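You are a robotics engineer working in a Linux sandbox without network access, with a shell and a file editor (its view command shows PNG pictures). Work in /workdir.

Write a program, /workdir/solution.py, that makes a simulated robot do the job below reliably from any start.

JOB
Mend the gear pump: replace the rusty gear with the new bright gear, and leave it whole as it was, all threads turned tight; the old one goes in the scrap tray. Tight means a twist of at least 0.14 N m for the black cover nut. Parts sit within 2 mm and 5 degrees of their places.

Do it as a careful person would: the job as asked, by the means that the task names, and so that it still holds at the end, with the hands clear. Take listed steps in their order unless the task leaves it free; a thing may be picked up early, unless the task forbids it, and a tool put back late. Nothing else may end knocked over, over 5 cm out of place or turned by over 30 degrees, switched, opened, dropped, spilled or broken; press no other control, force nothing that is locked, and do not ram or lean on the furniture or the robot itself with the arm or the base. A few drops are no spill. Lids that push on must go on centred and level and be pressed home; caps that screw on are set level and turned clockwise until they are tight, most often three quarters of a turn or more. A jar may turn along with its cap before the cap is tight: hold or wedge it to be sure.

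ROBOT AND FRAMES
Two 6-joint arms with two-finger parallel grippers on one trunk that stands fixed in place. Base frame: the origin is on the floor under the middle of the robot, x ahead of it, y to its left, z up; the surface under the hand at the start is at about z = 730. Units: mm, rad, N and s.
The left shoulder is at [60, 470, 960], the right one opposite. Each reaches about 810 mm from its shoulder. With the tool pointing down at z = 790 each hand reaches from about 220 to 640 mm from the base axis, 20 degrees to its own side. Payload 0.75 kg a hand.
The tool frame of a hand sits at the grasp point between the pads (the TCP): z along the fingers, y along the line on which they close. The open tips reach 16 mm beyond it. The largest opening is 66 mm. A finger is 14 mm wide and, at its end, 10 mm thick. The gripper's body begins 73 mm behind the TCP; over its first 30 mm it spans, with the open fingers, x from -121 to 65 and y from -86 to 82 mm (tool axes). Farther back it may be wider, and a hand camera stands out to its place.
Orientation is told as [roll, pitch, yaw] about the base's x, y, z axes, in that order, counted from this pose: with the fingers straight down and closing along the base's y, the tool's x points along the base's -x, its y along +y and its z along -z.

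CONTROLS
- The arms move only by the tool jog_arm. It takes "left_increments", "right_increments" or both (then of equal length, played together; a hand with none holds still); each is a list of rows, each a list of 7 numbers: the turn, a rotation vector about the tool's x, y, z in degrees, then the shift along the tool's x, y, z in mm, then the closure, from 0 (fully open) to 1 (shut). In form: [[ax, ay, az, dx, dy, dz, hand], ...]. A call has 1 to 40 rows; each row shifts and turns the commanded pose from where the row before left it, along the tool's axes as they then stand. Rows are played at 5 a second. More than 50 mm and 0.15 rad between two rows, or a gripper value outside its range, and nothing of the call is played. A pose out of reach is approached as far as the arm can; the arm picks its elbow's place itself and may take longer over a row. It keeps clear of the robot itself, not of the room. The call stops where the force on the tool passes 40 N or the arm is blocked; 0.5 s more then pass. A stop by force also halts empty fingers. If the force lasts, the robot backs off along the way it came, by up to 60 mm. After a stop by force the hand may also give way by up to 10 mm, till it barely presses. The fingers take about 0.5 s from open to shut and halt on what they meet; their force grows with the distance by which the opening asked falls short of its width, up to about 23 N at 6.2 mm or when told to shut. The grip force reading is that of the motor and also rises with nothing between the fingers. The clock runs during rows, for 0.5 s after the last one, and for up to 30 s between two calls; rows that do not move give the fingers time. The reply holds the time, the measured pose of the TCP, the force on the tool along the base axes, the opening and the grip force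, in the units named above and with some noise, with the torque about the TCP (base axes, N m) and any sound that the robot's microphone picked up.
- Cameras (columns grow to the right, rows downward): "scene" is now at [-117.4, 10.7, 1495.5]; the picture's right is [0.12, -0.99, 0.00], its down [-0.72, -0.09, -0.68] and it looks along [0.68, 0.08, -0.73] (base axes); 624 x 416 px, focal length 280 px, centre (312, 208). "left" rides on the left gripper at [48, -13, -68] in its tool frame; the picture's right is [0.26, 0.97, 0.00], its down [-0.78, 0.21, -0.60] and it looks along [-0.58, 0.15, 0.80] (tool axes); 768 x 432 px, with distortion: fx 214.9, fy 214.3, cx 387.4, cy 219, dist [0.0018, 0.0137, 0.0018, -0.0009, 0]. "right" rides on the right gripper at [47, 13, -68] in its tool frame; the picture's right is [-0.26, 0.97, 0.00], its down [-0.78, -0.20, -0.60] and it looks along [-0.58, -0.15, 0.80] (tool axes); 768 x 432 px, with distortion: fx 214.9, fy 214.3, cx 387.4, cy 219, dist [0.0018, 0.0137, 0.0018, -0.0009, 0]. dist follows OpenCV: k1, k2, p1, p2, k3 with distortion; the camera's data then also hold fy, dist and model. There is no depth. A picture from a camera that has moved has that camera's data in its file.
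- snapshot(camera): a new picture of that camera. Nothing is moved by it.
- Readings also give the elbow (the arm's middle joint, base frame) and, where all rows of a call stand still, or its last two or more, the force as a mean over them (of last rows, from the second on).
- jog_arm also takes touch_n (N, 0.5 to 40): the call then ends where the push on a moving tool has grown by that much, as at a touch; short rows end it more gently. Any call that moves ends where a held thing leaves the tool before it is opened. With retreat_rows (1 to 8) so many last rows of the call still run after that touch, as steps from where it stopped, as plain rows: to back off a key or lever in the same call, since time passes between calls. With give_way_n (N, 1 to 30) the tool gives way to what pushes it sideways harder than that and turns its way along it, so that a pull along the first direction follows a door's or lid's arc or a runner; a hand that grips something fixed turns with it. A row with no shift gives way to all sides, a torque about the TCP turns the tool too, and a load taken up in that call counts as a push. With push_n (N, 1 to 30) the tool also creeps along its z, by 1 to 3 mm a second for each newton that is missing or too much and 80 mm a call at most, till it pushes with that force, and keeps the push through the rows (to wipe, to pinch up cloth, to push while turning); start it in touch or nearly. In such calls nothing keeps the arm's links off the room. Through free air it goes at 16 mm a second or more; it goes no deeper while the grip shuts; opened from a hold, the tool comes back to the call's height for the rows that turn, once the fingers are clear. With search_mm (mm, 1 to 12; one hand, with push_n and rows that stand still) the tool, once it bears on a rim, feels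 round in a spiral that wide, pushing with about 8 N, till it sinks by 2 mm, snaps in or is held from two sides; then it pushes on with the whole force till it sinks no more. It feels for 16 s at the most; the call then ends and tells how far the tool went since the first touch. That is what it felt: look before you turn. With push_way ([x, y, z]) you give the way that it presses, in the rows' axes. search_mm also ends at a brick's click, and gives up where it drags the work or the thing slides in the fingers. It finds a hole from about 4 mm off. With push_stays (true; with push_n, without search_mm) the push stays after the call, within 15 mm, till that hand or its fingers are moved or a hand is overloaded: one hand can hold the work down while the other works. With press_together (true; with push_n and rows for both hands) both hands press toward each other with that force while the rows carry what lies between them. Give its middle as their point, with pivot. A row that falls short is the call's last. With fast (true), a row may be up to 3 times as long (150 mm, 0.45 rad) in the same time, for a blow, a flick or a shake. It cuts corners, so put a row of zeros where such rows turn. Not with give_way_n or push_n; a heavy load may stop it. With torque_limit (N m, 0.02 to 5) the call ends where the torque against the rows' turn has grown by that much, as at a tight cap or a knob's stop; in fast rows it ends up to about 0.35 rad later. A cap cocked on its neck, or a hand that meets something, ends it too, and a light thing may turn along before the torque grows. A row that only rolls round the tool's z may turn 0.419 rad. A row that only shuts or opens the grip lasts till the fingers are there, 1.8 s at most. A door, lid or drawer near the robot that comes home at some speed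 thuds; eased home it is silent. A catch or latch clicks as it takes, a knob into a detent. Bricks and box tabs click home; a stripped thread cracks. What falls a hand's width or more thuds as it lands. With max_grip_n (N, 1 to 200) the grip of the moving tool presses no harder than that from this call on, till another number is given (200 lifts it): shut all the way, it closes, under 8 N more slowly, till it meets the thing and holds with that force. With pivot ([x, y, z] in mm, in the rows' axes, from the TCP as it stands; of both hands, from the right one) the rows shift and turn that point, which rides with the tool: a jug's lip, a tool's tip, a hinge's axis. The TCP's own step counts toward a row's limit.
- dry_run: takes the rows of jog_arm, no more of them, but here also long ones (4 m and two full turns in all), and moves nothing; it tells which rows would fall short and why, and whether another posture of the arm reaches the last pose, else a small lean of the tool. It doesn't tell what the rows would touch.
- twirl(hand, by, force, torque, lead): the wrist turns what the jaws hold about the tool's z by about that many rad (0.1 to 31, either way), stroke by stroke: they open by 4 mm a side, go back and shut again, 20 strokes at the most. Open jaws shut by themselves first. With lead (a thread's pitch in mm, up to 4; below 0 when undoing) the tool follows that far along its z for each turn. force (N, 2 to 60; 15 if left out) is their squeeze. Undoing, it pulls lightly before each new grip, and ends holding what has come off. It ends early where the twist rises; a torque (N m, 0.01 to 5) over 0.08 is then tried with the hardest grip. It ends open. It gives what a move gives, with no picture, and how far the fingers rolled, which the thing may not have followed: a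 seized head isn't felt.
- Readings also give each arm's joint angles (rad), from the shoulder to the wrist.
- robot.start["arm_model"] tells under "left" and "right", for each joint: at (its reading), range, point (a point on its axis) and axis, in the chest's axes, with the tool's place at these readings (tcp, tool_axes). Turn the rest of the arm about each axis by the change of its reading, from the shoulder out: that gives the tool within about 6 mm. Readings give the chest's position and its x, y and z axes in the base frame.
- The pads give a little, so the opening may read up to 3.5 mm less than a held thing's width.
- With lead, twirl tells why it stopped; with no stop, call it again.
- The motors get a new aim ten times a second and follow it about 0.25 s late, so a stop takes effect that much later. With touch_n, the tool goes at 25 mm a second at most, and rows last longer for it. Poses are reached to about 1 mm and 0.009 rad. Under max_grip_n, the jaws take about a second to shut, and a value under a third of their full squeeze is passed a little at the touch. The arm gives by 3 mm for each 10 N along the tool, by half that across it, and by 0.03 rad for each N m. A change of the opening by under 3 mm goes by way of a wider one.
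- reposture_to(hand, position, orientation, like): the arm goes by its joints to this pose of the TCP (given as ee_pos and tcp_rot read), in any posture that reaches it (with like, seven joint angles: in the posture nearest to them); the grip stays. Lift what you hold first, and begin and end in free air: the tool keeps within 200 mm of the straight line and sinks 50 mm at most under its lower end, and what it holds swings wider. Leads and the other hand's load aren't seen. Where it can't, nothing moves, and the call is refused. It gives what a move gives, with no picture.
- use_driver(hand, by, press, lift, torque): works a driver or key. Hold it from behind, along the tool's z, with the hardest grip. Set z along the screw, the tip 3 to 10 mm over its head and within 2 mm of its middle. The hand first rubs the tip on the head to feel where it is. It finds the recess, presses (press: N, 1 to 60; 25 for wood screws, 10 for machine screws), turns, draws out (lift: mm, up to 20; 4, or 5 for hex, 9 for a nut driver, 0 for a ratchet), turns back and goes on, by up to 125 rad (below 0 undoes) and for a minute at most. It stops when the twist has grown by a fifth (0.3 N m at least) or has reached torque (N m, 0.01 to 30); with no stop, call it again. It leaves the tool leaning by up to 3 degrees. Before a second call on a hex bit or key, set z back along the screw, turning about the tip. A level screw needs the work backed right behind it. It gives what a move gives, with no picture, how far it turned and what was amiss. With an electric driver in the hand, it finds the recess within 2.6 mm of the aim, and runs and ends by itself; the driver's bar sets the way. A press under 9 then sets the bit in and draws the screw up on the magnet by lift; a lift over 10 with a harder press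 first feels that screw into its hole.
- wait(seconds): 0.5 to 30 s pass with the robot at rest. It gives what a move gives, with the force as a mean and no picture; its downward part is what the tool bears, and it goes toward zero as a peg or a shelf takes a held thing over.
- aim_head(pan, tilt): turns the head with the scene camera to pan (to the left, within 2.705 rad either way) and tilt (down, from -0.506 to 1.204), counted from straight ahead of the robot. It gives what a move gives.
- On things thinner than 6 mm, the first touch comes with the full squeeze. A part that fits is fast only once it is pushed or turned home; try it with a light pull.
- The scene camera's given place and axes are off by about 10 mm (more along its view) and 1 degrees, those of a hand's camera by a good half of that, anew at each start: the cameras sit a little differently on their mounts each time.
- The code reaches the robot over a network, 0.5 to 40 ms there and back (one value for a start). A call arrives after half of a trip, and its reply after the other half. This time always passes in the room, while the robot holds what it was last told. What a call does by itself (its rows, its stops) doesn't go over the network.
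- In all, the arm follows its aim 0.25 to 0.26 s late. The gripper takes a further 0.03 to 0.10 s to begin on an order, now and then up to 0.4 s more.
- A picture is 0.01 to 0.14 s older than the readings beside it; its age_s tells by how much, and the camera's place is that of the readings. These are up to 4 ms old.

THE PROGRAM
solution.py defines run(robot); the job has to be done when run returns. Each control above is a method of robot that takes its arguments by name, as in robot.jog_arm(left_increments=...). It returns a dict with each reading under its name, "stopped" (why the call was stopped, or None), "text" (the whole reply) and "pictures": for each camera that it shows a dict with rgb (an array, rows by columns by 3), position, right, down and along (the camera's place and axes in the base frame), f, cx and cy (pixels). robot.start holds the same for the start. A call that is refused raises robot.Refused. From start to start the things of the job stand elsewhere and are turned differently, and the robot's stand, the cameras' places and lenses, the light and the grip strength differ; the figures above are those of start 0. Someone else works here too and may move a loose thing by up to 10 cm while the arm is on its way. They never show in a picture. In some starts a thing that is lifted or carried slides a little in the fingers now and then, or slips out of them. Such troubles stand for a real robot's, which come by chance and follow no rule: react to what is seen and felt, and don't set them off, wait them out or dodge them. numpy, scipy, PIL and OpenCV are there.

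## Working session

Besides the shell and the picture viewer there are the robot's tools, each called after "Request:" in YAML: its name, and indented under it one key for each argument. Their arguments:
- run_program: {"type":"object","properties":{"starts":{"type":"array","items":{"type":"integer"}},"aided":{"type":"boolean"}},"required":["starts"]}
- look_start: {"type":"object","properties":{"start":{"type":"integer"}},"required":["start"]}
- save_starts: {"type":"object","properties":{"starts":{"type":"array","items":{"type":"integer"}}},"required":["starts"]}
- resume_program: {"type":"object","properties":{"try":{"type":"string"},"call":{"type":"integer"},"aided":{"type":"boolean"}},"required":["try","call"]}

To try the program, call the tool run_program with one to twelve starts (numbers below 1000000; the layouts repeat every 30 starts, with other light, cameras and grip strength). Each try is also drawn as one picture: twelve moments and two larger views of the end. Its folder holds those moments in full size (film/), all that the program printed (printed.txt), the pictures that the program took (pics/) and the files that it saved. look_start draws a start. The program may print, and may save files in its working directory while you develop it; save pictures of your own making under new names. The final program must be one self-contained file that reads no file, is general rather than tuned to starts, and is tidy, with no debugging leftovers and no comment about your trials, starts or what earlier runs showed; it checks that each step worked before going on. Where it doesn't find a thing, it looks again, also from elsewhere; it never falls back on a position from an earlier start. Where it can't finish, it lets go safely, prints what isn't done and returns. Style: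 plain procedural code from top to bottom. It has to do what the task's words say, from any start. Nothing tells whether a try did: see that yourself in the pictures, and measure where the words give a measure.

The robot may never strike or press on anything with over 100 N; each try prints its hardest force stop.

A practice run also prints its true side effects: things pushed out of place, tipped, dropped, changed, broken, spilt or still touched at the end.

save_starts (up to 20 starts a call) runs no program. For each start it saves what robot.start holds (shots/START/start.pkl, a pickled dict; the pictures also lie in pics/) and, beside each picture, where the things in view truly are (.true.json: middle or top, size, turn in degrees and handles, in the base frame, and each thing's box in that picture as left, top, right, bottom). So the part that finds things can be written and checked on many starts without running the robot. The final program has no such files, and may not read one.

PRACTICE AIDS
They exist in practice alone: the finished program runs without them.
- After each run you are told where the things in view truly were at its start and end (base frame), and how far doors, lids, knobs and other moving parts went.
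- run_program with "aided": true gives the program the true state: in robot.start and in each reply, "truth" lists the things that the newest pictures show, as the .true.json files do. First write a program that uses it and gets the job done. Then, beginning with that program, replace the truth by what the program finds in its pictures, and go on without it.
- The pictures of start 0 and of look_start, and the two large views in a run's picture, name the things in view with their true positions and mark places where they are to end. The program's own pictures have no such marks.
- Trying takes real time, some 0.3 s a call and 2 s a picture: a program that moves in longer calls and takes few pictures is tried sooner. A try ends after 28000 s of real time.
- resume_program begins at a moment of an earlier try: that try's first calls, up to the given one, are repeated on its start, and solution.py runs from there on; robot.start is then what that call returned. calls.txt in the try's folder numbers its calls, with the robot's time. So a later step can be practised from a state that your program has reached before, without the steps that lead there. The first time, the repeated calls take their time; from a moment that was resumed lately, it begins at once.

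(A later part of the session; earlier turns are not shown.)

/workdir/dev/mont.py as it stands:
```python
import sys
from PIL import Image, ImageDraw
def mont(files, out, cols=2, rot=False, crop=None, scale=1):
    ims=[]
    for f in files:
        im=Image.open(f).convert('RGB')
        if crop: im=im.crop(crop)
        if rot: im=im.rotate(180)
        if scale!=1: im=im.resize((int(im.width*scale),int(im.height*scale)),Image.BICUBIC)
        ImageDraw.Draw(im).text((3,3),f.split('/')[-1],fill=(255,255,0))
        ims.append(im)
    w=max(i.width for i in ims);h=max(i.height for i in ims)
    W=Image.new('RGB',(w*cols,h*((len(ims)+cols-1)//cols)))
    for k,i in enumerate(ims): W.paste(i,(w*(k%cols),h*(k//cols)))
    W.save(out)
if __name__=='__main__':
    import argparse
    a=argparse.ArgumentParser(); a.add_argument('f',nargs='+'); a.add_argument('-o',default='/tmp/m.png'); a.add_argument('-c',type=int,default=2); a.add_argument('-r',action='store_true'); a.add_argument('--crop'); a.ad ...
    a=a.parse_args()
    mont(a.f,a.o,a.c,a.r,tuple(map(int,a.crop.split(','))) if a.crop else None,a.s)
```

View /tmp/a.png

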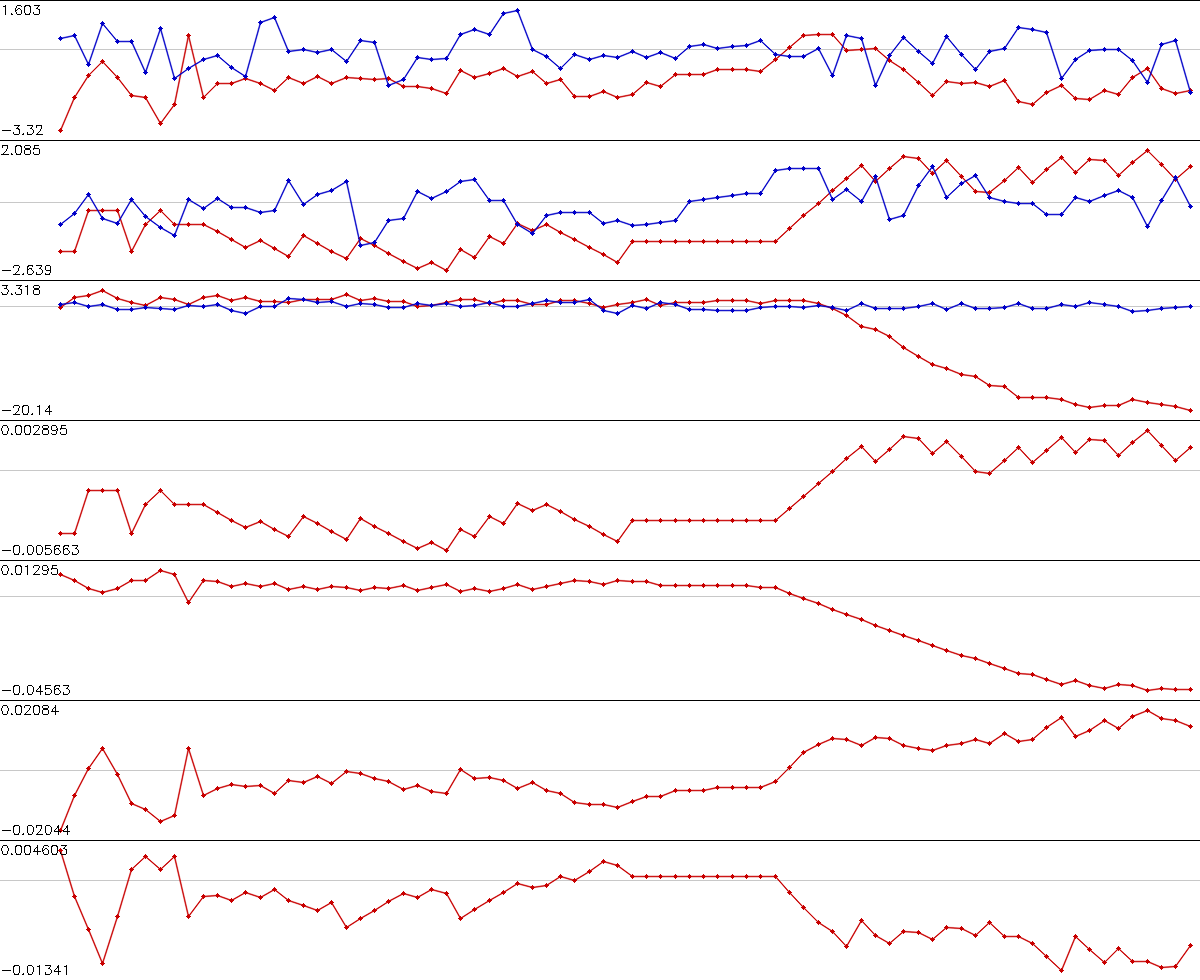

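```bash
cd /workdir && ls -la . dev runs && cat dev/lib0.py && cat dev/kin.py
```

```text
.:
total 32
drwxr-xr-x  7 agent agent 4096 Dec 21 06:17 .
drwxr-xr-x 22 root  root  4096 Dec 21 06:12 ..
drwxr-xr-x  2 agent agent 4096 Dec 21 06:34 dev
drwxr-xr-x  2 agent agent 4096 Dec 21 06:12 pics
drwxr-xr-x  9 agent agent 4096 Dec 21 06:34 runs
drwxr-xr-x 32 agent agent 4096 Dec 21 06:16 shots
-rw-r--r--  1 agent agent 2570 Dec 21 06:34 solution.py
drwxr-xr-x  3 agent agent 4096 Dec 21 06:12 start0

dev:
total 68
drwxr-xr-x 2 agent agent 4096 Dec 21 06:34 .
drwxr-xr-x 7 agent agent 4096 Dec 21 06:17 ..
-rw-r--r-- 1 agent agent  947 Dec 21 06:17 e1.py
-rw-r--r-- 1 agent agent  972 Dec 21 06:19 e2.py
-rw-r--r-- 1 agent agent  944 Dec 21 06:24 e3.py
-rw-r--r-- 1 agent agent  565 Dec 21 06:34 e4.py
-rw-r--r-- 1 agent agent 1291 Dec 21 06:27 fing.py
-rw-r--r-- 1 agent agent 4686 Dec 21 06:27 fing2.py
-rw-r--r-- 1 agent agent 2303 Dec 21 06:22 kin.py
-rw-r--r-- 1 agent agent 2005 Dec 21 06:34 lib0.py
-rw-r--r-- 1 agent agent 1044 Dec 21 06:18 mont.py
-rw-r--r-- 1 agent agent 4337 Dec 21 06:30 pump1.py
-rw-r--r-- 1 agent agent 2061 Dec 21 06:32 pump2.py
-rw-r--r-- 1 agent agent 5588 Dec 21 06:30 vis.py

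runs:
total 36
drwxr-xr-x 9 agent agent 4096 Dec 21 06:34 .
drwxr-xr-x 7 agent agent 4096 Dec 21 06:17 ..
drwxr-xr-x 3 agent agent 4096 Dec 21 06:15 002_start1
drwxr-xr-x 4 agent agent 4096 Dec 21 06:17 004_start0
drwxr-xr-x 4 agent agent 4096 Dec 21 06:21 005_start0
drwxr-xr-x 4 agent agent 4096 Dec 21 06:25 006_start0
drwxr-xr-x 4 agent agent 4096 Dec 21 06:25 006_start1
drwxr-xr-x 4 agent agent 4096 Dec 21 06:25 006_start2
drwxr-xr-x 4 agent agent 4096 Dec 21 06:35 007_start0
import numpy as np, cv2, pickle, time
from scipy.spatial.transform import Rotation as Rot
R0 = np.diag([-1.0, 1.0, -1.0])
S = {}
def rot_of(rpy): return Rot.from_euler('xyz', rpy).as_matrix() @ R0
def init(robot):
    S['robot'] = robot; S['last'] = robot.start; S['log'] = []
    for h in ('left', 'right'):
        S[h] = dict(p=np.array(robot.start[h+'_ee_pos'], float), R=rot_of(robot.start[h+'_tcp_rot']), g=0.0)
def pose(h, r=None):
    r = r or S['last']
    return np.array(r[h+'_ee_pos'], float), rot_of(r[h+'_tcp_rot'])
def keep(r, tag=''):
    if 'left_ee_pos' in r: S['last'] = r
    S['log'].append((tag, r))
    return r
def dump():
    pickle.dump(S['log'], open('log.pkl', 'wb'))
def rows_to(h, p, R, g, step=40., astep=0.13, base=None):
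    p0, Ra = base if base is not None else (S[h]['p'], S[h]['R'])
    rv = Rot.from_matrix(Ra.T @ R).as_rotvec()
    n = max(1, int(np.ceil(max(np.linalg.norm(p-p0)/step, np.linalg.norm(rv)/astep))))
    rows = []; Rk = Ra
    for i in range(n):
        d = Rk.T @ (p-p0)/n
        rows.append([*np.degrees(rv/n), *d, g])
        Rk = Rk @ Rot.from_rotvec(rv/n).as_matrix()
    return [[float(x) for x in r] for r in rows]
def move(h, p=None, R=None, g=None, step=40., astep=0.13, hold=0, tag='', **kw):
    p = S[h]['p'] if p is None else np.array(p, float)
    R = S[h]['R'] if R is None else R
    g = S[h]['g'] if g is None else g
    rows = rows_to(h, p, R, g, step, astep) + [[0,0,0,0,0,0,g]]*hold
    for i in range(0, len(rows), 40):
        r = keep(S['robot'].jog_arm(**{h+'_increments': rows[i:i+40]}, **kw), tag)
        if r['stopped']: break
    S[h].update(p=p, R=R, g=g)
    q, Q = pose(h)
    if S.get('v'): print(tag, 'move', h, p.round(1), 'err', (q-p).round(1), np.degrees(Rot.from_matrix(Q@R.T).as_rotvec()).round(2), 'F', r[h+'_ft_force'], 'T', r[h+'_wrist_torque'], 'w', r[h+'_grip_width'], r[h+'_grasp_force'], r['stopped'], 't', r['time'])
    return r
def snap(c, tag=''):
    return keep(S['robot'].snapshot(camera=c), tag)
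import numpy as np, pickle, cv2
from scipy.spatial.transform import Rotation as Rot
R0 = np.diag([-1.0, 1.0, -1.0])
def rot_of(rpy): return Rot.from_euler('xyz', rpy).as_matrix() @ R0
IDX=[0,1,3,4,5,6]
class Arm:
    def __init__(s, start, h):
        m=start['arm_model'][h]
        C=np.array(start['chest axes']).T; c=np.array(start['chest position'])
        s.at=np.array(m['at'])[IDX]; s.pt=np.array(m['point'])[IDX]@C.T+c; s.ax=np.array(m['axis'])[IDX]@C.T
        s.ax/=np.linalg.norm(s.ax,axis=1)[:,None]
        s.tcp=C@np.array(m['tcp'])+c; s.R=Rot.from_matrix(C@np.array(m['tool_axes']).T).as_matrix()
    def fk(s,q,jac=False):
        R=np.eye(3); t=np.zeros(3); A=[];P=[]
        for i in range(6):
            A.append(R@s.ax[i]);P.append(R@s.pt[i]+t)
            Ri=Rot.from_rotvec(s.ax[i]*(q[i]-s.at[i])).as_matrix()
            t=t+R@(s.pt[i]-Ri@s.pt[i]); R=R@Ri
        p=R@s.tcp+t; Q=R@s.R
        if not jac: return p,Q
        A=np.array(A);P=np.array(P)
        return p,Q,np.vstack([np.cross(A,p-P).T,A.T])
    def ik(s,p,R,q):
        q=np.array(q,float)
        for _ in range(30):
            a,Q,J=s.fk(q,True)
            e=np.r_[p-a,Rot.from_matrix(R@Q.T).as_rotvec()]
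            d=np.linalg.solve(J,e); q+=np.clip(d,-.3,.3)
            if abs(d).max()<1e-7: break
        return q
def plot(series, out, W=1500, H=200, labels=None):
    im=np.full((H*len(series),W,3),255,np.uint8)
    cols=[(0,0,200),(200,0,0),(0,150,0),(0,150,200),(150,0,150),(0,0,0)]
    for k,ss in enumerate(series):
        ss=[np.asarray(s,float) for s in ss]
        lo=min(np.nanmin(s) for s in ss); hi=max(np.nanmax(s) for s in ss)+1e-9
        Y=lambda v:int(k*H+H-10-(v-lo)/(hi-lo)*(H-20))
        if lo<0<hi: cv2.line(im,(0,Y(0)),(W,Y(0)),(200,200,200))
        for j,s in enumerate(ss):
            pts=np.array([(int(60+i*(W-70)/max(1,len(s)-1)),Y(v)) for i,v in enumerate(s) if np.isfinite(v)])
            cv2.polylines(im,[pts],False,cols[j%6],1,cv2.LINE_AA)
            for p in pts: cv2.circle(im,tuple(map(int,p)),2,cols[j%6],-1)
        cv2.putText(im,'%.4g'%hi,(0,k*H+14),0,.45,(0,0,0));cv2.putText(im,'%.4g'%lo,(0,k*H+H-6),0,.45,(0,0,0))
        if labels: cv2.putText(im,labels[k],(0,k*H+H//2),0,.45,(0,0,0))
        cv2.line(im,(0,k*H),(W,k*H),(0,0,0))
    cv2.imwrite(out,im)
```

```bash
cd /workdir && cat dev/vis.py && cat dev/fing2.py && cat dev/pump2.py
```

```text
import numpy as np, cv2
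from scipy.spatial.transform import Rotation as Rot
from scipy.ndimage import gaussian_filter1d
K=dict(f=214.9,fy=214.3,cx=387.4,cy=219.0,dist=np.array([0.0018,0.0137,0.0018,-0.0009,0]))
def proj(c,P):
    z=np.maximum(P[...,2],1e-3); x=P[...,0]/z; y=P[...,1]/z
    k1,k2,p1,p2,k3=c.get('dist',np.zeros(5)); r2=np.minimum(x*x+y*y,9); s=1+k1*r2+k2*r2*r2+k3*r2**3
    return np.stack([c['f']*(x*s+2*p1*x*y+p2*(r2+2*x*x))+c['cx'], c.get('fy',c['f'])*(y*s+p1*(r2+2*y*y)+2*p2*x*y)+c['cy']],-1)
def ray(c,uv):
    Km=np.array([[c['f'],0,c['cx']],[0,c.get('fy',c['f']),c['cy']],[0,0,1]])
    u=cv2.undistortPointsIter(np.asarray(uv,float).reshape(-1,1,2),Km,np.asarray(c.get('dist',np.zeros(5)),float),None,None,(3,40,1e-9))[:,0]
    return np.c_[u,np.ones(len(u))]
def samp(img,uv):
    sh=uv.shape[:-1]; u=uv.reshape(-1,2).astype(np.float32); n=len(u); pad=(-n)%1000
    u=np.vstack([u,np.zeros((pad,2),np.float32)]).reshape(-1,1000,2)
    o=cv2.remap(img,u[...,0],u[...,1],cv2.INTER_LINEAR,borderMode=cv2.BORDER_REPLICATE)
    return o.reshape(n+pad,-1)[:n].reshape(sh+img.shape[2:])
def T(R=np.eye(3),t=(0,0,0)):
    M=np.eye(4); M[:3,:3]=R; M[:3,3]=t; return M
def ap(M,P): return np.asarray(P)@M[:3,:3].T+M[:3,3]
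def dT(x): return T(Rot.from_rotvec(x[3:]).as_matrix(),x[:3])
def logT(M): return np.r_[M[:3,3],Rot.from_matrix(M[:3,:3]).as_rotvec()]
inv=np.linalg.inv
def camT(p): return T(Rot.from_matrix(np.c_[p['right'],p['down'],p['along']]).as_matrix(),p['position'])

NOMS={}
for _h,_s in (('left',1),('right',-1)):
    NOMS[_h]=T(Rot.from_matrix(np.array([[.256*_s,-.776,-.577],[.967,.205*_s,.153*_s],[0,-.597,.803]])).as_matrix(),[47.4,-12.5*_s,-67.6])
FM=[9.49,-0.325,15.8,-0.057,2.08,0.201,0.433,-0.363,0.101]
def finger_edges(w):
    xn,xf,zt,y0,ya,ax,ay,cx,cy=FM; P=[];D=[];O=[]
    for s in (-1,1):
        h=w/2+y0
        for p,d,t,o in (([xn,s*(h+ya),zt],[ax,s*ay,-1],np.arange(2,34,1.5),[1,s,1]),([xn,s*h,zt],[xf-xn,0,0],np.linspace(.2,.8,8),[0,-s*.3,1]),([xf,s*h,zt],[cx,s*cy,-1],np.arange(3,44,2.),[-1,-s,0])):
            P.append(np.array(p)+np.outer(t,d)); D.append(np.tile(d,(len(t),1))); O.append(np.tile(o,(len(t),1)))
    return np.vstack(P),np.vstack(D),np.vstack(O)
def finger_mask(c,mount,w,grow=3):
    xn,xf,zt,y0,ya,ax,ay,cx,cy=FM; m=np.zeros((432,768),np.uint8); I=inv(mount)
    for s in (-1,1):
        h=w/2+y0; t=np.arange(0,75,3.)
        a=ap(I,np.array([xn,s*(h+ya),zt])+np.outer(t,[ax,s*ay,-1])); b=ap(I,np.array([xf,s*h,zt])+np.outer(t,[cx,s*cy,-1])); n=ap(I,np.array([xn,s*h,zt])+np.outer(t,[ax,s*cy,-1]))
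        u=proj(c,np.vstack([x[x[:,2]>.3*np.hypot(x[:,0],x[:,1])] for x in (a,b,n)]))
        u=np.vstack([u,[u[0,0]+s*300,600]])
        cv2.fillConvexPoly(m,cv2.convexHull(u.round().astype(np.int32)),1)
    return cv2.dilate(m,np.ones((2*grow+1,)*2,np.uint8))
def rrect(hx,hy,r,step=3.,c=(0,0)):
    P=[];N=[]
    for k,(sx,sy) in enumerate(((1,1),(-1,1),(-1,-1),(1,-1))):
        if r>0:
            a=(k+(np.arange(6)+.5)/6)*np.pi/2; n=np.c_[np.cos(a),np.sin(a)]; P.append([sx*(hx-r),sy*(hy-r)]+r*n); N.append(n)
        n=np.array([[0,1],[-1,0],[0,-1],[1,0]][k]); L=(hx if k%2==0 else hy); cnt=int(step[k%2]) if hasattr(step,'__len__') else int(2*(L-r)/step)
        t=(np.arange(cnt)+.5)/cnt*2-1; t=t*(L-r-(0 if r else 1.5)); P.append(n*[hx,hy]+np.outer(t,[-n[1],n[0]])); N.append(np.tile(n,(cnt,1)))
    return np.vstack(P)+c,np.vstack(N)
def outline(P,N,z0,z1,eye):
    near=((eye[:2]-P)*N).sum(1)>0; z=np.where(near,z0,z1)
    return np.c_[P,z],np.c_[-N[:,1],N[:,0],0*z],np.c_[N,np.where(near,-1,1)]
def pn(c,M,P,D,O):
    Q=ap(M,P); u=proj(c,Q); v=proj(c,Q+.05*D@M[:3,:3].T)-u; v/=np.linalg.norm(v,axis=1)[:,None]+1e-12; n=np.c_[v[:,1],-v[:,0]]
    o=proj(c,Q+.05*O@M[:3,:3].T)-u
    return u,n*np.where((n*o).sum(1)<0,-1,1)[:,None]
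def sig(x): return 1/(1+np.exp(-np.clip(x,-30,30)))
def m_gold(c): return sig(((np.minimum(c[...,0],1.3*c[...,1])-c[...,2])/(c[...,0]+12)-.5)/.04)
def m_blue(c): return sig(((c[...,2]-c[...,0])/(c[...,2]+12)-.35)/.05)
def search(img,u,n,L,score):
    s=np.arange(-L-3,L+3.01,.5); t=np.c_[-n[:,1],n[:,0]]
    pr=sum(samp(img,u[:,None]+k*t[:,None]+s[None,:,None]*n[:,None]) for k in (-1,0,1))/3
    g=np.linalg.norm(gaussian_filter1d(pr,1.4,order=1,axis=1),axis=2)*2
    mid=g[:,6:-6]; peak=(mid>=g[:,5:-7])&(mid>g[:,7:-5])
    sc=peak*np.minimum(mid,12)*score(pr[:,1:-11],pr[:,11:-1])*np.exp(-.5*(s[6:-6]/L)**2)
    i=sc.argmax(1); k=np.arange(len(u)); a,b,c=g[k,i+5],g[k,i+6],g[k,i+7]
    o=s[i+6]+.5*np.clip(.5*(a-c)/np.minimum(a-2*b+c,-1e-6),-1,1)
    return u+o[:,None]*n,sc[k,i]>1.5
SC={'gold':lambda a,b:m_gold(a)*(1-m_gold(b)),'blue':lambda a,b:m_blue(a)*(1-m_blue(b)),
    'dark':lambda a,b:sig((b.sum(-1)/(a.sum(-1)+10)-1.35)/.08),'label':lambda a,b:m_gold(b)*m_gold(a)*sig((a.sum(-1)/(b.sum(-1)+10)-1.03)/.02)*2,
    'plate':lambda a,b:sig((b[...,0]/(a[...,0]+3)-1.25)/.08)*(1-m_gold(b))*(1-m_blue(a))*(1-m_blue(b))}
def solve(c,M,P,q,n,wt,M0=None,sd=None,scale=.5,it=5):
    for _ in range(it):
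        Q=ap(M,P); r=((proj(c,Q)-q)*n).sum(1)
        J=np.stack([((proj(c,ap(M@dT(d),P))-q)*n).sum(1)-r for d in np.eye(6)*[.01,.01,.01,1e-4,1e-4,1e-4]],1)/[.01,.01,.01,1e-4,1e-4,1e-4]
        w=wt/(1+(r/scale)**2)/scale**2; H=J.T@(J*w[:,None]); b=J.T@(w*r)
        if M0 is not None: H=H+np.diag(1/sd**2); b=b+logT(inv(M0)@M)/sd**2
        M=M@dT(-np.linalg.solve(H,b))
    return M,r,H
def inside(mask,u,b=5):
    ok=(u[:,0]>b)&(u[:,0]<mask.shape[1]-b-1)&(u[:,1]>b)&(u[:,1]<mask.shape[0]-b-1); i=u.round().astype(int)*ok[:,None]
    return ok&(mask[i[:,1],i[:,0]]==0)
import sys; sys.path.insert(0,'dev')
from kin import *; from vis import *
from scipy.optimize import least_squares
from scipy.sparse import lil_matrix
np.set_printoptions(precision=3,suppress=True,linewidth=200)
NOM,D=pickle.load(open('/tmp/fing.pkl','rb'))
def lines(m,w):
    xn,xf,zt,y0,ya,ax,ay,cx,cy=m
    o=[]
    for s in (-1,1):
        h=w/2+y0
        o.append((np.array([xn,s*(h+ya),zt]),np.array([ax,s*ay,-1]),np.arange(2,34,1.5),s))
        o.append((np.array([xn,s*h,zt]),np.array([xf-xn,0,0]),np.linspace(.2,.8,8),-s))
        o.append((np.array([xf,s*h,zt]),np.array([cx,s*cy,-1]),np.arange(3,44,2.),-s))
    P=np.vstack([p+np.outer(t,d) for p,d,t,s in o]); Dn=np.vstack([np.tile(d/np.linalg.norm(d)*s,(len(t),1)) for p,d,t,s in o])
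    return P,Dn
def pn(Tc,P,Dn):
    I=inv(Tc); u=proj(K,ap(I,P)); v=proj(K,ap(I,P+.1*Dn))-u; v/=np.linalg.norm(v,axis=1)[:,None]
    return u,np.c_[v[:,1],-v[:,0]]
def mount(h,x): return T(Rot.from_rotvec(x[3:]).as_matrix()@NOM[h][:3,:3],NOM[h][:3,3]+x[:3])
# manual init
obs=[(65.8,[(310.3,169.3),(310.3,188),(447.3,201.3),(439,216.3)],[(230,187),(236,330),(530,253),(457,330)]),
     (12.9,[(367.7,182),(363.7,200),(395.7,189),(390,206)],[(267,221),(324,330),(495,269),(391,330)])]
def r0(v):
    m=v[:9]; Tc=mount('left',np.r_[v[9:12],0,0,0]); r=[]
    for w,c,e in obs:
        xn,xf,zt,y0,ya,ax,ay,cx,cy=m; h=w/2+y0
        P=np.array([[xn,-h,zt],[xf,-h,zt],[xn,h,zt],[xf,h,zt]]); r+=list((proj(K,ap(inv(Tc),P))-c).ravel())
        for (p,d),q in zip([([xn,-h-ya,zt],[ax,-ay,-1]),([xf,-h,zt],[cx,-cy,-1]),([xn,h+ya,zt],[ax,ay,-1]),([xf,h,zt],[cx,cy,-1])],e):
            a=ap(inv(Tc),np.array([p,np.add(p,np.multiply(d,30))])); n=np.cross(a[0],a[1]); n/=np.linalg.norm(n[:2]); r.append(n@ray(K,q)[0]*215)
    return np.r_[r,(m[2]-16)*10,(m[0]+m[1])*10,m[4]-1,m[8]*10]
v=least_squares(r0,[4.5,-4.5,16,0,1,.3,.3,-.1,0,0,0,0]); print(v.x,v.fun); m=v.x[:9]
keys=sorted(set(d['key'] for d in D)); X={}
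for d in D: d['g']=np.log(d['rgb'].astype(np.float32).mean(2)+10)
def coarse(d):
    P,Dn=lines(m,d['w']); g=cv2.GaussianBlur(d['g'],(0,0),1.5); best=np.zeros(3)
    for step,n in ((2,8),(.7,3)):
        G=best+np.stack(np.meshgrid(*[np.arange(-n,n+1)*step]*3),-1).reshape(-1,3)
        Pc=(P[None]-(NOM[d['h']][:3,3]+G)[:,None])@NOM[d['h']][:3,:3]; u=proj(K,Pc); v=proj(K,Pc+.1*Dn@NOM[d['h']][:3,:3])-u; v/=np.linalg.norm(v,axis=-1)[...,None]; nn=np.stack([v[...,1],-v[...,0]],-1)
        k=2+step
        sc=np.clip(samp(g,u+k*nn)-samp(g,u-k*nn),-.3,.7).mean(1); best=G[sc.argmax()]
    return best,sc.max()
for d in D[:60]:
    b,sc=coarse(d); X[d['key']]=np.r_[b,0,0,0]; print(d['key'],b,round(float(sc),2),end='; ')
def measure(d,L):
    P,Dn=lines(m,d['w']); u,n=pn(mount(d['h'],X[d['key']]),P,Dn); s=np.arange(-L-2,L+2.01,.25)
    pr=samp(d['rgb'].astype(np.float32).mean(2),u[:,None]+s[None,:,None]*n[:,None]); g=gaussian_filter1d(pr,3,order=1,axis=1)*4
    i=g[:,8:-8].argmax(1)+8; k=np.arange(len(u)); a,b,c=g[k,i-1],g[k,i],g[k,i+1]
    o=s[i]+.25*np.clip(.5*(a-c)/(a-2*b+c-1e-9),-1,1); d['q']=u+o[:,None]*n; d['n']=n; d['wt']=(b>6)*1.
def res(v):
    r=[]
    for d in D:
        k=keys.index(d['key']); P,_=lines(v[:9],d['w']); u=proj(K,ap(inv(mount(d['h'],v[9+6*k:15+6*k])),P)); r.append(((u-d['q'])*d['n']).sum(1)*d['wt'])
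    x=v[9:].reshape(-1,6)
    return np.concatenate(r+[(x/[4,4,4,.01,.01,.01]).ravel()*.4])
for L in (5,3,2):
    for d in D: measure(d,L)
    v0=np.r_[m,np.concatenate([X[k] for k in keys])]; n=len(D[0]['q'])
    Sp=lil_matrix((len(res(v0)),len(v0)))
    for i,d in enumerate(D):
        k=keys.index(d['key']); Sp[i*n:i*n+n,:9]=1; Sp[i*n:i*n+n,9+6*k:15+6*k]=1
    for j in range(len(v0)-9): Sp[len(D)*n+j,9+j]=1
    from scipy.optimize._numdiff import approx_derivative, group_columns
    v=v0.copy(); grp=group_columns(Sp)
    for it in range(8):
        r=res(v); J=approx_derivative(res,v,sparsity=(Sp,grp),method='2-point').tocsr(); w=1/(1+(r/.4)**2); w[len(D)*n:]=1
        H=(J.T@J.multiply(w[:,None])).toarray(); v=v-np.linalg.solve(H+1e-9*np.eye(len(v)),J.T@(w*r))
    m=v[:9]; x=v[9:].reshape(-1,6); X=dict(zip(keys,x))
    print('\n',m,np.median(abs(r)),x.mean(0),x.std(0), np.sqrt(np.diag(np.linalg.inv(H)))[:15]*.3)
    print(np.median(r[:len(D)*n].reshape(len(D),n),0).round(2))
pickle.dump((m,X),open('/tmp/fm.pkl','wb'))
ims=[]
for d in D[0:60:5]:
    im=cv2.resize(d['rgb'][100:360,200:580,::-1],None,fx=1.6,fy=1.6); u,n=pn(mount(d['h'],X[d['key']]),*lines(m,d['w']))
    for p in u: cv2.circle(im,tuple(((p-[200,100]+.5)*1.6-.5).round().astype(int).tolist()),1,(0,255,0),-1)
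    ims.append(im)
cv2.imwrite('/tmp/a.png',np.vstack([np.hstack(ims[i:i+3]) for i in range(0,12,3)]))
import sys; sys.path.insert(0,'dev')
from pump1 import *
from scipy.optimize import least_squares
for d,e in zip(D,pickle.load(open('/tmp/M.pkl','rb'))): d['M']=e['M']
par=np.array([28.9,55.5,13,49.8,84.9,0,0,8.1,10.05,25.15,0,1.45,91,75.5,47.3])
AL=['gold','blue','plate','label']; free=[0,1,2,3,4,5,6,7,8,9,10,11,13,14]
W=T(t=(425,70.5,730)); C=T(t=(0,0,91))
arms={s:Arm(pickle.load(open(f'runs/006_start{s}/log.pkl','rb'))[0][1],'left') for s in range(3)}
def pred(d,v):
    p,R=arms[d['s']].fk(d['q']+v[:6]); return inv(T(R,p)@dT(v[6:12])@d['mo'])@W@T(t=v[12:15])
for rnd in range(4):
    for s in range(3):
        DD=[d for d in D if d['s']==s]
        f=lambda v:np.r_[np.concatenate([logT(inv(pred(d,v)@C)@d['M']@C)*[1,1,1,150,150,150] for d in DD]),v[:6]*3,v[6:9]*.3,v[9:12]*50,v[12:15]*.1]
        o=least_squares(f,np.zeros(15),loss='cauchy',f_scale=.5); v=o.x
        if rnd==3:
            print(s,np.degrees(v[:6]),v[6:9],np.degrees(v[9:12]),v[12:]); print((o.fun[:6*len(DD)].reshape(-1,6)*[1,1,1,.38,.38,.38]).round(2))
        for d in DD: d['M']=pred(d,v)
    for L in (4,2):
        Hs=np.zeros((len(free),)*2); bs=np.zeros(len(free)); R=[]
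        for d in D:
            meas(d,par,AL,L); sc=max(.4,L/4)
            M,r,H=solve(K,d['M']@C,d['P']-[0,0,91],d['u'],d['n'],d['ok']*1.,scale=sc); d['M']=M@inv(C)
            f=lambda p,x:((proj(K,ap(d['M']@dT(x),np.vstack([m[1] for m in model(p,d['Mm'],AL)])))-d['u'])*d['n']).sum(1)
            r=f(par,np.zeros(6)); w=d['ok']/(1+(r/sc)**2); R.append(r[d['ok']])
            Jp=np.stack([(f(par+np.eye(len(par))[j]*1e-3,np.zeros(6))-r)/1e-3 for j in free],1); Jx=np.stack([(f(par,x*1e-5)-r)/1e-5 for x in np.eye(6)],1)
            Jp=Jp-Jx@np.linalg.solve(Jx.T@(Jx*w[:,None]),Jx.T@(Jp*w[:,None])); Jp=np.clip(Jp,-10,10)
            Hs+=Jp.T@(Jp*w[:,None]); bs+=Jp.T@(w*r)
        Hs[1,1]+=1e6
        par[free]-=np.linalg.solve(Hs+np.eye(len(free)),bs)
    print(par,np.median(abs(np.concatenate(R))))
pickle.dump([{k:d[k] for k in ('s','q','fk','mo','M')} for d in D],open('/tmp/M2.pkl','wb'))
```

View /workdir/start0/pics/000_scene.png

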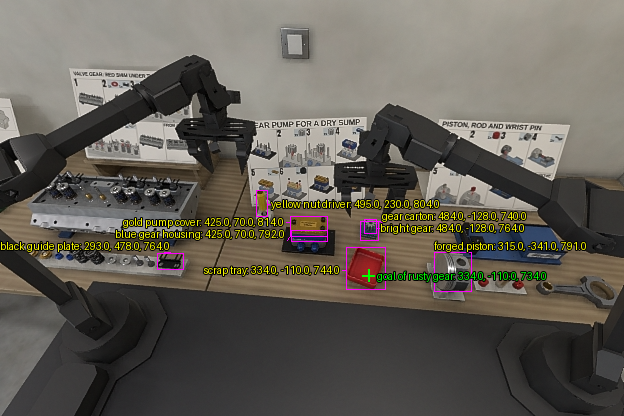

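```bash
cd /workdir && cat dev/pump1.py && cat dev/e3.py && ls runs/006_start0/pics | head -50 && cat shots/0/pics/*scene*.true.json | head -c 3000
```

```text
import sys; sys.path.insert(0,'dev')
from kin import *; from vis import *
np.set_printoptions(precision=3,suppress=True,linewidth=200)
_,X=pickle.load(open('/tmp/fm.pkl','rb')); NOM,_=pickle.load(open('/tmp/fing.pkl','rb'))
def mount(h,x): return T(Rot.from_rotvec(x[3:]).as_matrix()@NOM[h][:3,:3],NOM[h][:3,3]+x[:3]+[0,0,.34])
D=[]
for s in range(3):
    L=pickle.load(open(f'runs/006_start{s}/log.pkl','rb')); A=Arm(L[0][1],'left')
    for t,r in L:
        if 'left_ee_pos' in r: last=r
        if t=='pump':
            q=np.array(last['left_joint angles'])[IDX]; p,R=A.fk(q); mo=mount('left',X[(s,'left')])
            D.append(dict(s=s,img=r['pictures']['left']['rgb'].astype(np.float32),q=q,fk=T(R,p),mo=mo,mask=finger_mask(K,mo,66),M=inv(T(R,p)@mo)@T(t=(425,70.5,730))))
# params: cover hx,hy,r ; plate hx,hy,cx,cy,th ; label hx,hy,cx,cy ; ztop, zcov, zhou
par=np.array([29,55.5,11, 45,75,0,0,8, 12,25,0,0, 91,76,48.])
def model(p,M,parts):
    eye=inv(M)[:3,3]; o=[]
    if 'gold' in parts: o.append(('gold',*outline(*rrect(p[0],p[1],p[2],(12,28)),p[13],p[12],eye)))
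    if 'blue' in parts:
        P,Dd,O=outline(*rrect(p[0],p[1],p[2],(12,28)),p[14],p[13],eye); o.append(('blue',P,Dd,O))
    if 'plate' in parts: o.append(('plate',*outline(*rrect(p[3],p[4],0,(24,36),p[5:7]),0,p[7],eye)))
    if 'label' in parts: o.append(('label',*outline(*rrect(p[8],p[9],0,(6,14),p[10:12]),p[12],p[12],eye)))
    return o
def meas(d,p,parts,L):
    M=d['M']; out=[]
    P,_=rrect(p[0]+1,p[1]+1,p[2]); hull=d['mask'].copy()
    nut=d['mask'].copy()
    for c in ((0,45.5),(-17.5,-43.5),(17.5,-43.5)):
        a=np.arange(12)*np.pi/6; C=np.c_[c[0]+8*np.cos(a),c[1]+8*np.sin(a)]
        cv2.fillConvexPoly(nut,cv2.convexHull(proj(K,ap(M,np.vstack([np.c_[C,0*a+91],np.c_[C,0*a+103]]))).astype(np.int32)),1)
    hull=nut.copy()
    cv2.fillConvexPoly(hull,cv2.convexHull(proj(K,ap(M,np.vstack([np.c_[P,0*P[:,0]+8],np.c_[P,0*P[:,0]+91]]))).astype(np.int32)),1)
    hull=cv2.dilate(hull,np.ones((3,3)))
    for kind,P,Dd,O in model(p,M,parts):
        u,n=pn(K,M,P,Dd,O); q,ok=search(d['img'],u,n,L,SC[kind]); m=hull if kind=='plate' else nut
        out.append((P,q,n,ok&inside(m,u)&inside(d['mask'],q)&((O[:,2]<0)|(kind!='blue'))))
    d['P'],d['u'],d['n'],d['ok']=[np.concatenate(x) for x in zip(*out)]; d['Mm']=M
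def draw(d,p,parts):
    im=cv2.resize(d['img'][:300,180:580,::-1].astype(np.uint8),None,fx=1.2,fy=1.2)
    u=proj(K,ap(d['M'],np.vstack([x[1] for x in model(p,d['M'],parts)])))
    for a,ok in zip(u,d['ok']): cv2.circle(im,tuple(((a-[180,0]+.5)*1.2-.5).round().astype(int).tolist()),1,(0,255,0) if ok else (0,0,255),-1)
    return im
if __name__=='__main__':
    for d in D:
        M0=d['M']=d['M']; sd=np.array([10,10,10,.06,.06,.06]); C=T(t=(0,0,91))
        for L in (25,15,8,4,3):
            meas(d,par,['gold','blue'],L); M,r,H=solve(K,d['M']@C,d['P']-[0,0,91],d['u'],d['n'],d['ok']*1.,M0@C,sd,L/5); d['M']=M@inv(C)

    AL=['gold','blue','plate','label']; free=[0,2,3,4,5,6,7,8,9,10,11,13,14]
    for L in (12,8,5,3,2,2):
        Hs=np.zeros((len(free),)*2); bs=np.zeros(len(free)); R=[]
        for d in D:
            meas(d,par,AL,L); C=T(t=(0,0,91)); sc=max(.4,L/4)
            M,r,H=solve(K,d['M']@C,d['P']-[0,0,91],d['u'],d['n'],d['ok']*1.,scale=sc); d['M']=M@inv(C)
            f=lambda p,x:((proj(K,ap(d['M']@dT(x),np.vstack([m[1] for m in model(p,d['Mm'],AL)])))-d['u'])*d['n']).sum(1)
            r=f(par,np.zeros(6)); w=d['ok']/(1+(r/sc)**2); R.append(r[d['ok']])
            Jp=np.stack([(f(par+np.eye(len(par))[j]*1e-3,np.zeros(6))-r)/1e-3 for j in free],1); Jx=np.stack([(f(par,x*1e-5)-r)/1e-5 for x in np.eye(6)],1)
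            Jp=Jp-Jx@np.linalg.solve(Jx.T@(Jx*w[:,None]),Jx.T@(Jp*w[:,None])); Jp=np.clip(Jp,-10,10)
            Hs+=Jp.T@(Jp*w[:,None]); bs+=Jp.T@(w*r)
        par[free]-=np.linalg.solve(Hs+np.eye(len(free)),bs); print(L,par,np.median(abs(np.concatenate(R))))
    cv2.imwrite('/tmp/a.png',np.vstack([np.hstack([draw(d,par,AL) for d in D[i:i+4]]) for i in range(0,16,4)]))
    pickle.dump([{k:d[k] for k in ('s','q','fk','mo','M')} for d in D],open('/tmp/M.pkl','wb'))
    for d in D:
        tool=T(t=(425,70.5,730))@inv(d['M'])@inv(d['mo']); print(d['s'],d['fk'][:3,3].round(0),tool[:3,3]-d['fk'][:3,3],np.degrees(Rot.from_matrix(tool[:3,:3]@d['fk'][:3,:3].T).as_rotvec()),d['ok'].sum())
def run(robot):
    init(robot)
    keep(robot.start,'start')
    move('right', [330, -200, 900], R0, 0.0)
    move('left', [300, 220, 930], R0, 0.0)
    for g in (0,0.2,0.4,0.6,0.8,1.0,0.0):
        keep(robot.jog_arm(left_increments=[[0,0,0,0,0,0,g]]*4,right_increments=[[0,0,0,0,0,0,g]]*4),'grip')
        snap('left','fing'); snap('right','fing')
    for p,a in [([425,70,960],[0,0,0]),([400,70,900],[0,0,0]),([400,70,870],[0,0,0]),([425,116,870],[0,0,0]),([442,27,870],[0,0,0]),([407,27,870],[0,0,0]),
                ([425,70,880],[0,0,-.8]),([425,70,880],[0,0,-1.57]),([425,110,880],[0,0,-1.57]),([425,70,930],[0,0,-1.57]),([425,70,900],[0,0,0]),([425,70,900],[0,0,.8]),([425,70,880],[0,0,1.57]),([425,30,880],[0,0,1.57]),([400,70,900],[0,0,0]),
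                ([370,70,860],[0,-.5,0]),([360,70,830],[0,-.7,0]),([360,70,900],[0,0,0]),([380,150,880],[0,-.3,-.8])]:
        move('left',p,rot_of(a),hold=3); snap('left','pump')
    dump()
000_left.json
000_left.png
000_right.json
000_right.png
000_scene.json
000_scene.png
004_left.json
004_left.png
005_right.json
005_right.png
008_left.json
008_left.png
009_right.json
009_right.png
011_left.json
011_left.png
012_right.json
012_right.png
014_left.json
014_left.png
015_right.json
015_right.png
017_left.json
017_left.png
018_right.json
018_right.png
021_left.json
021_left.png
022_right.json
022_right.png
024_left.json
024_left.png
025_right.json
025_right.png
027_left.json
027_left.png
030_left.json
030_left.png
032_left.json
032_left.png
034_left.json
034_left.png
036_left.json
036_left.png
039_left.json
039_left.png
041_left.json
041_left.png
043_left.json
043_left.png
{"time_s": 0.0, "things": [{"name": "bright gear", "centre": [484.0, -128.0, 764.0], "size": [38.0, 37.0, 28.0], "yaw": -99.0, "tilt": 0, "foot_top_z": [750.0, 778.0], "box": [364, 219, 376, 233]}, {"name": "blue gear housing", "centre": [425.0, 70.0, 792.0], "size": [111.0, 58.0, 28.0], "yaw": -90.0, "tilt": 0, "foot_top_z": [778.0, 806.0], "box": [291, 230, 327, 241]}, {"name": "gold pump cover", "centre": [425.0, 70.0, 814.0], "size": [111.0, 58.0, 15.0], "yaw": -90.0, "tilt": 0, "foot_top_z": [806.0, 821.0], "box": [290, 216, 327, 236]}, {"name": "black cover nut", "centre": [425.0, 116.0, 827.0], "size": [13.0, 15.0, 11.0], "yaw": -90.0, "tilt": 0, "foot_top_z": [821.0, 832.0]}, {"name": "black cover nut", "centre": [407.0, 27.0, 827.0], "size": [13.0, 15.0, 11.0], "yaw": -90.0, "tilt": 0, "foot_top_z": [821.0, 832.0]}, {"name": "black cover nut", "centre": [442.0, 27.0, 827.0], "size": [13.0, 15.0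, 11.0], "yaw": -90.0, "tilt": 0, "foot_top_z": [821.0, 832.0]}, {"name": "scrap tray", "top": [334.0, -110.0, 734.0], "size": [104.0, 84.0], "yaw": 162.0}, {"name": "yellow nut driver", "centre": [495.0, 230.0, 804.0], "size": [29.0, 29.0, 148.0], "yaw": -90.0, "tilt": 0, "foot_top_z": [730.0, 878.0], "box": [256, 190, 267, 216]}, {"name": "scrap tray", "centre": [334.0, -110.0, 744.0], "size": [110.0, 90.0, 28.0], "yaw": 162.0, "tilt": 0, "foot_top_z": [730.0, 758.0], "box": [346, 247, 385, 289]}, {"name": "forged piston", "centre": [315.0, -341.0, 791.0], "size": [59.0, 102.0, 102.0], "yaw": -90.0, "tilt": 0, "foot_top_z": [740.0, 842.0], "box": [434, 252, 471, 291]}, {"name": "gear carton", "centre": [484.0, -128.0, 740.0], "size": [55.0, 55.0, 20.0], "yaw": -99.0, "tilt": 0, "foot_top_z": [730.0, 750.0], "box": [360, 221, 378, 240]}, {"name": "black guide plate", "centre": [293.0, 478.0, 764.0], "size": [70.0, 44.0, 12.0], "yaw": -90.0, "tilt": 0, "foot_top_z": [758.0, 770.0], "box": [157, 253, 183, 269]}]}
```

```bash
cd /workdir && python3 - <<'E'
import pickle,numpy as np
L=pickle.load(open('runs/006_start0/log.pkl','rb'))
s=L[0][1]
print(s.keys())
print(s['text'][:1500])
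print(s['arm_model'])
E
```

```text
dict_keys(['stopped', 'text', 'time', 'left_ee_pos', 'left_tcp_rot', 'left_ft_force', 'left_wrist_torque', 'left_grip_width', 'left_grasp_force', 'left_joint angles', 'left_elbow', 'right_ee_pos', 'right_tcp_rot', 'right_ft_force', 'right_wrist_torque', 'right_grip_width', 'right_grasp_force', 'right_joint angles', 'right_elbow', 'chest position', 'chest axes', 'head pan, tilt', 'truth', 'pictures', 'arm_model'])
time: 0.0
left_ee_pos: [344.6, 238.2, 1100.8]
left_tcp_rot: [0.006, 0.005, 0.0]
left_ft_force: [-0.7, -0.3, -0.2]
left_wrist_torque: [-0.02, 0.03, 0.02]
left_grip_width: 65.7
left_grasp_force: 0.1
left_joint angles: [0.684, 0.04, 0.0, 1.388, -0.002, 1.724, 0.684]
left_elbow: [115.0, 424.2, 1258.1]
right_ee_pos: [281.8, -69.5, 1058.4]
right_tcp_rot: [-0.01, 0.005, -0.001]
right_ft_force: [-0.8, -0.6, -0.2]
right_wrist_torque: [0.0, -0.02, 0.02]
right_grip_width: 66.0
right_grasp_force: 0.0
right_joint angles: [1.066, 0.37, 0.0, 1.066, 0.0, 1.717, 1.065]
right_elbow: [138.9, -326.4, 1217.3]
chest position: [0.3, -0.1, 959.9]
chest axes: [[1.0, 0.0, 0.0], [0.0, 1.0, 0.0], [0.0, 0.0, 1.0]]
head pan, tilt: [0.12, 0.817]
{'left': {'at': [0.68452, 0.04084, 0.0, 1.38701, -0.00122, 1.72421, 0.68365], 'range': [[-3.05433, 3.05433], [-1.81514, 1.22173], [0.0, 0.0], [0.03491, 3.10669], [-3.05433, 3.05433], [-1.8326, 2.19911], [-3.05433, 3.05433]], 'point': [[60.0, 470.0, -48.0], [60.0, 470.0, 0.0], [60.0, 470.0, 0.0], [115.6, 424.6, 297.3], [268.9, 299.5, 325.8], [345.6, 236.9, 340.1], [344.8, 237.7, 235.3]], 'axis': [[0.0, 0.0, -1.0], [0.6324, 0.7747, 0.0], [0.0, 0.0, 0.0], [0.6324, 0.7747, 0.0], [-0.7668, 0.6259, -0.1425], [0.6322, 0.7748, 0.0011], [0.0074, -0.0075, 0.9999]], 'slides': [False, False, False, False, False, False, False],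 'tcp': [344.2, 238.4, 140.3], 'tool_axes': [[-1.0, 0.0, 0.0066], [0.0, 1.0, 0.0075], [-0.0066, 0.0075, -1.0]]}, 'right': {'at': [1.0664, 0.36949, 0.0, 1.06727, 0.00017, 1.71775, 1.065], 'range': [[-3.05433, 3.05433], [-1.81514, 1.22173], [0.0, 0.0], [0.03491, 3.10669], [-3.05433, 3.05433], [-1.8326, 2.19911], [-3.05433, 3.05433]], 'point': [[60.0, -470.0, -48.1], [60.0, -470.0, 0.0], [60.0, -470.0, 0.0], [139.2, -326.5, 258.2], [235.0, -153.0, 285.0], [282.9, -66.2, 298.3], [282.2, -67.4, 193.6]], 'axis': [[0.0, 0.0, 1.0], [-0.8754, 0.4833, 0.0], [0.0, 0.0, 0.0], [-0.8754, 0.4833, 0.0], [0.479, 0.8676, 0.1336], [-0.8755, 0.4833, 0.0002], [-0.0064, -0.0112, -0.9999]], 'slides': [False, False, False, False, False, False, False], 'tcp': [281.7, -68.5, 98.6], 'tool_axes': [[-1.0, -0.0006, 0.0056], [-0.0007, 0.9999, -0.0112], [-0.0056, -0.0112, -0.9999]]}}
```

```bash
cd /workdir && ls runs/006_start0/pics/*_left.png | tail -19 | tr '\n' ' ' && python3 dev/mont.py $(ls runs/006_start0/pics/*_left.png | tail -19 | sed -n '2p;4p;8p;13p;16p;17p') -c 2 -s 1 -o /tmp/a.png
```

```text
runs/006_start0/pics/027_left.png runs/006_start0/pics/030_left.png runs/006_start0/pics/032_left.png runs/006_start0/pics/034_left.png runs/006_start0/pics/036_left.png runs/006_start0/pics/039_left.png runs/006_start0/pics/041_left.png runs/006_start0/pics/043_left.png runs/006_start0/pics/046_left.png runs/006_start0/pics/048_left.png runs/006_start0/pics/051_left.png runs/006_start0/pics/053_left.png runs/006_start0/pics/055_left.png runs/006_start0/pics/058_left.png runs/006_start0/pics/061_left.png runs/006_start0/pics/063_left.png runs/006_start0/pics/065_left.png runs/006_start0/pics/068_left.png runs/006_start0/pics/070_left.png 
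```

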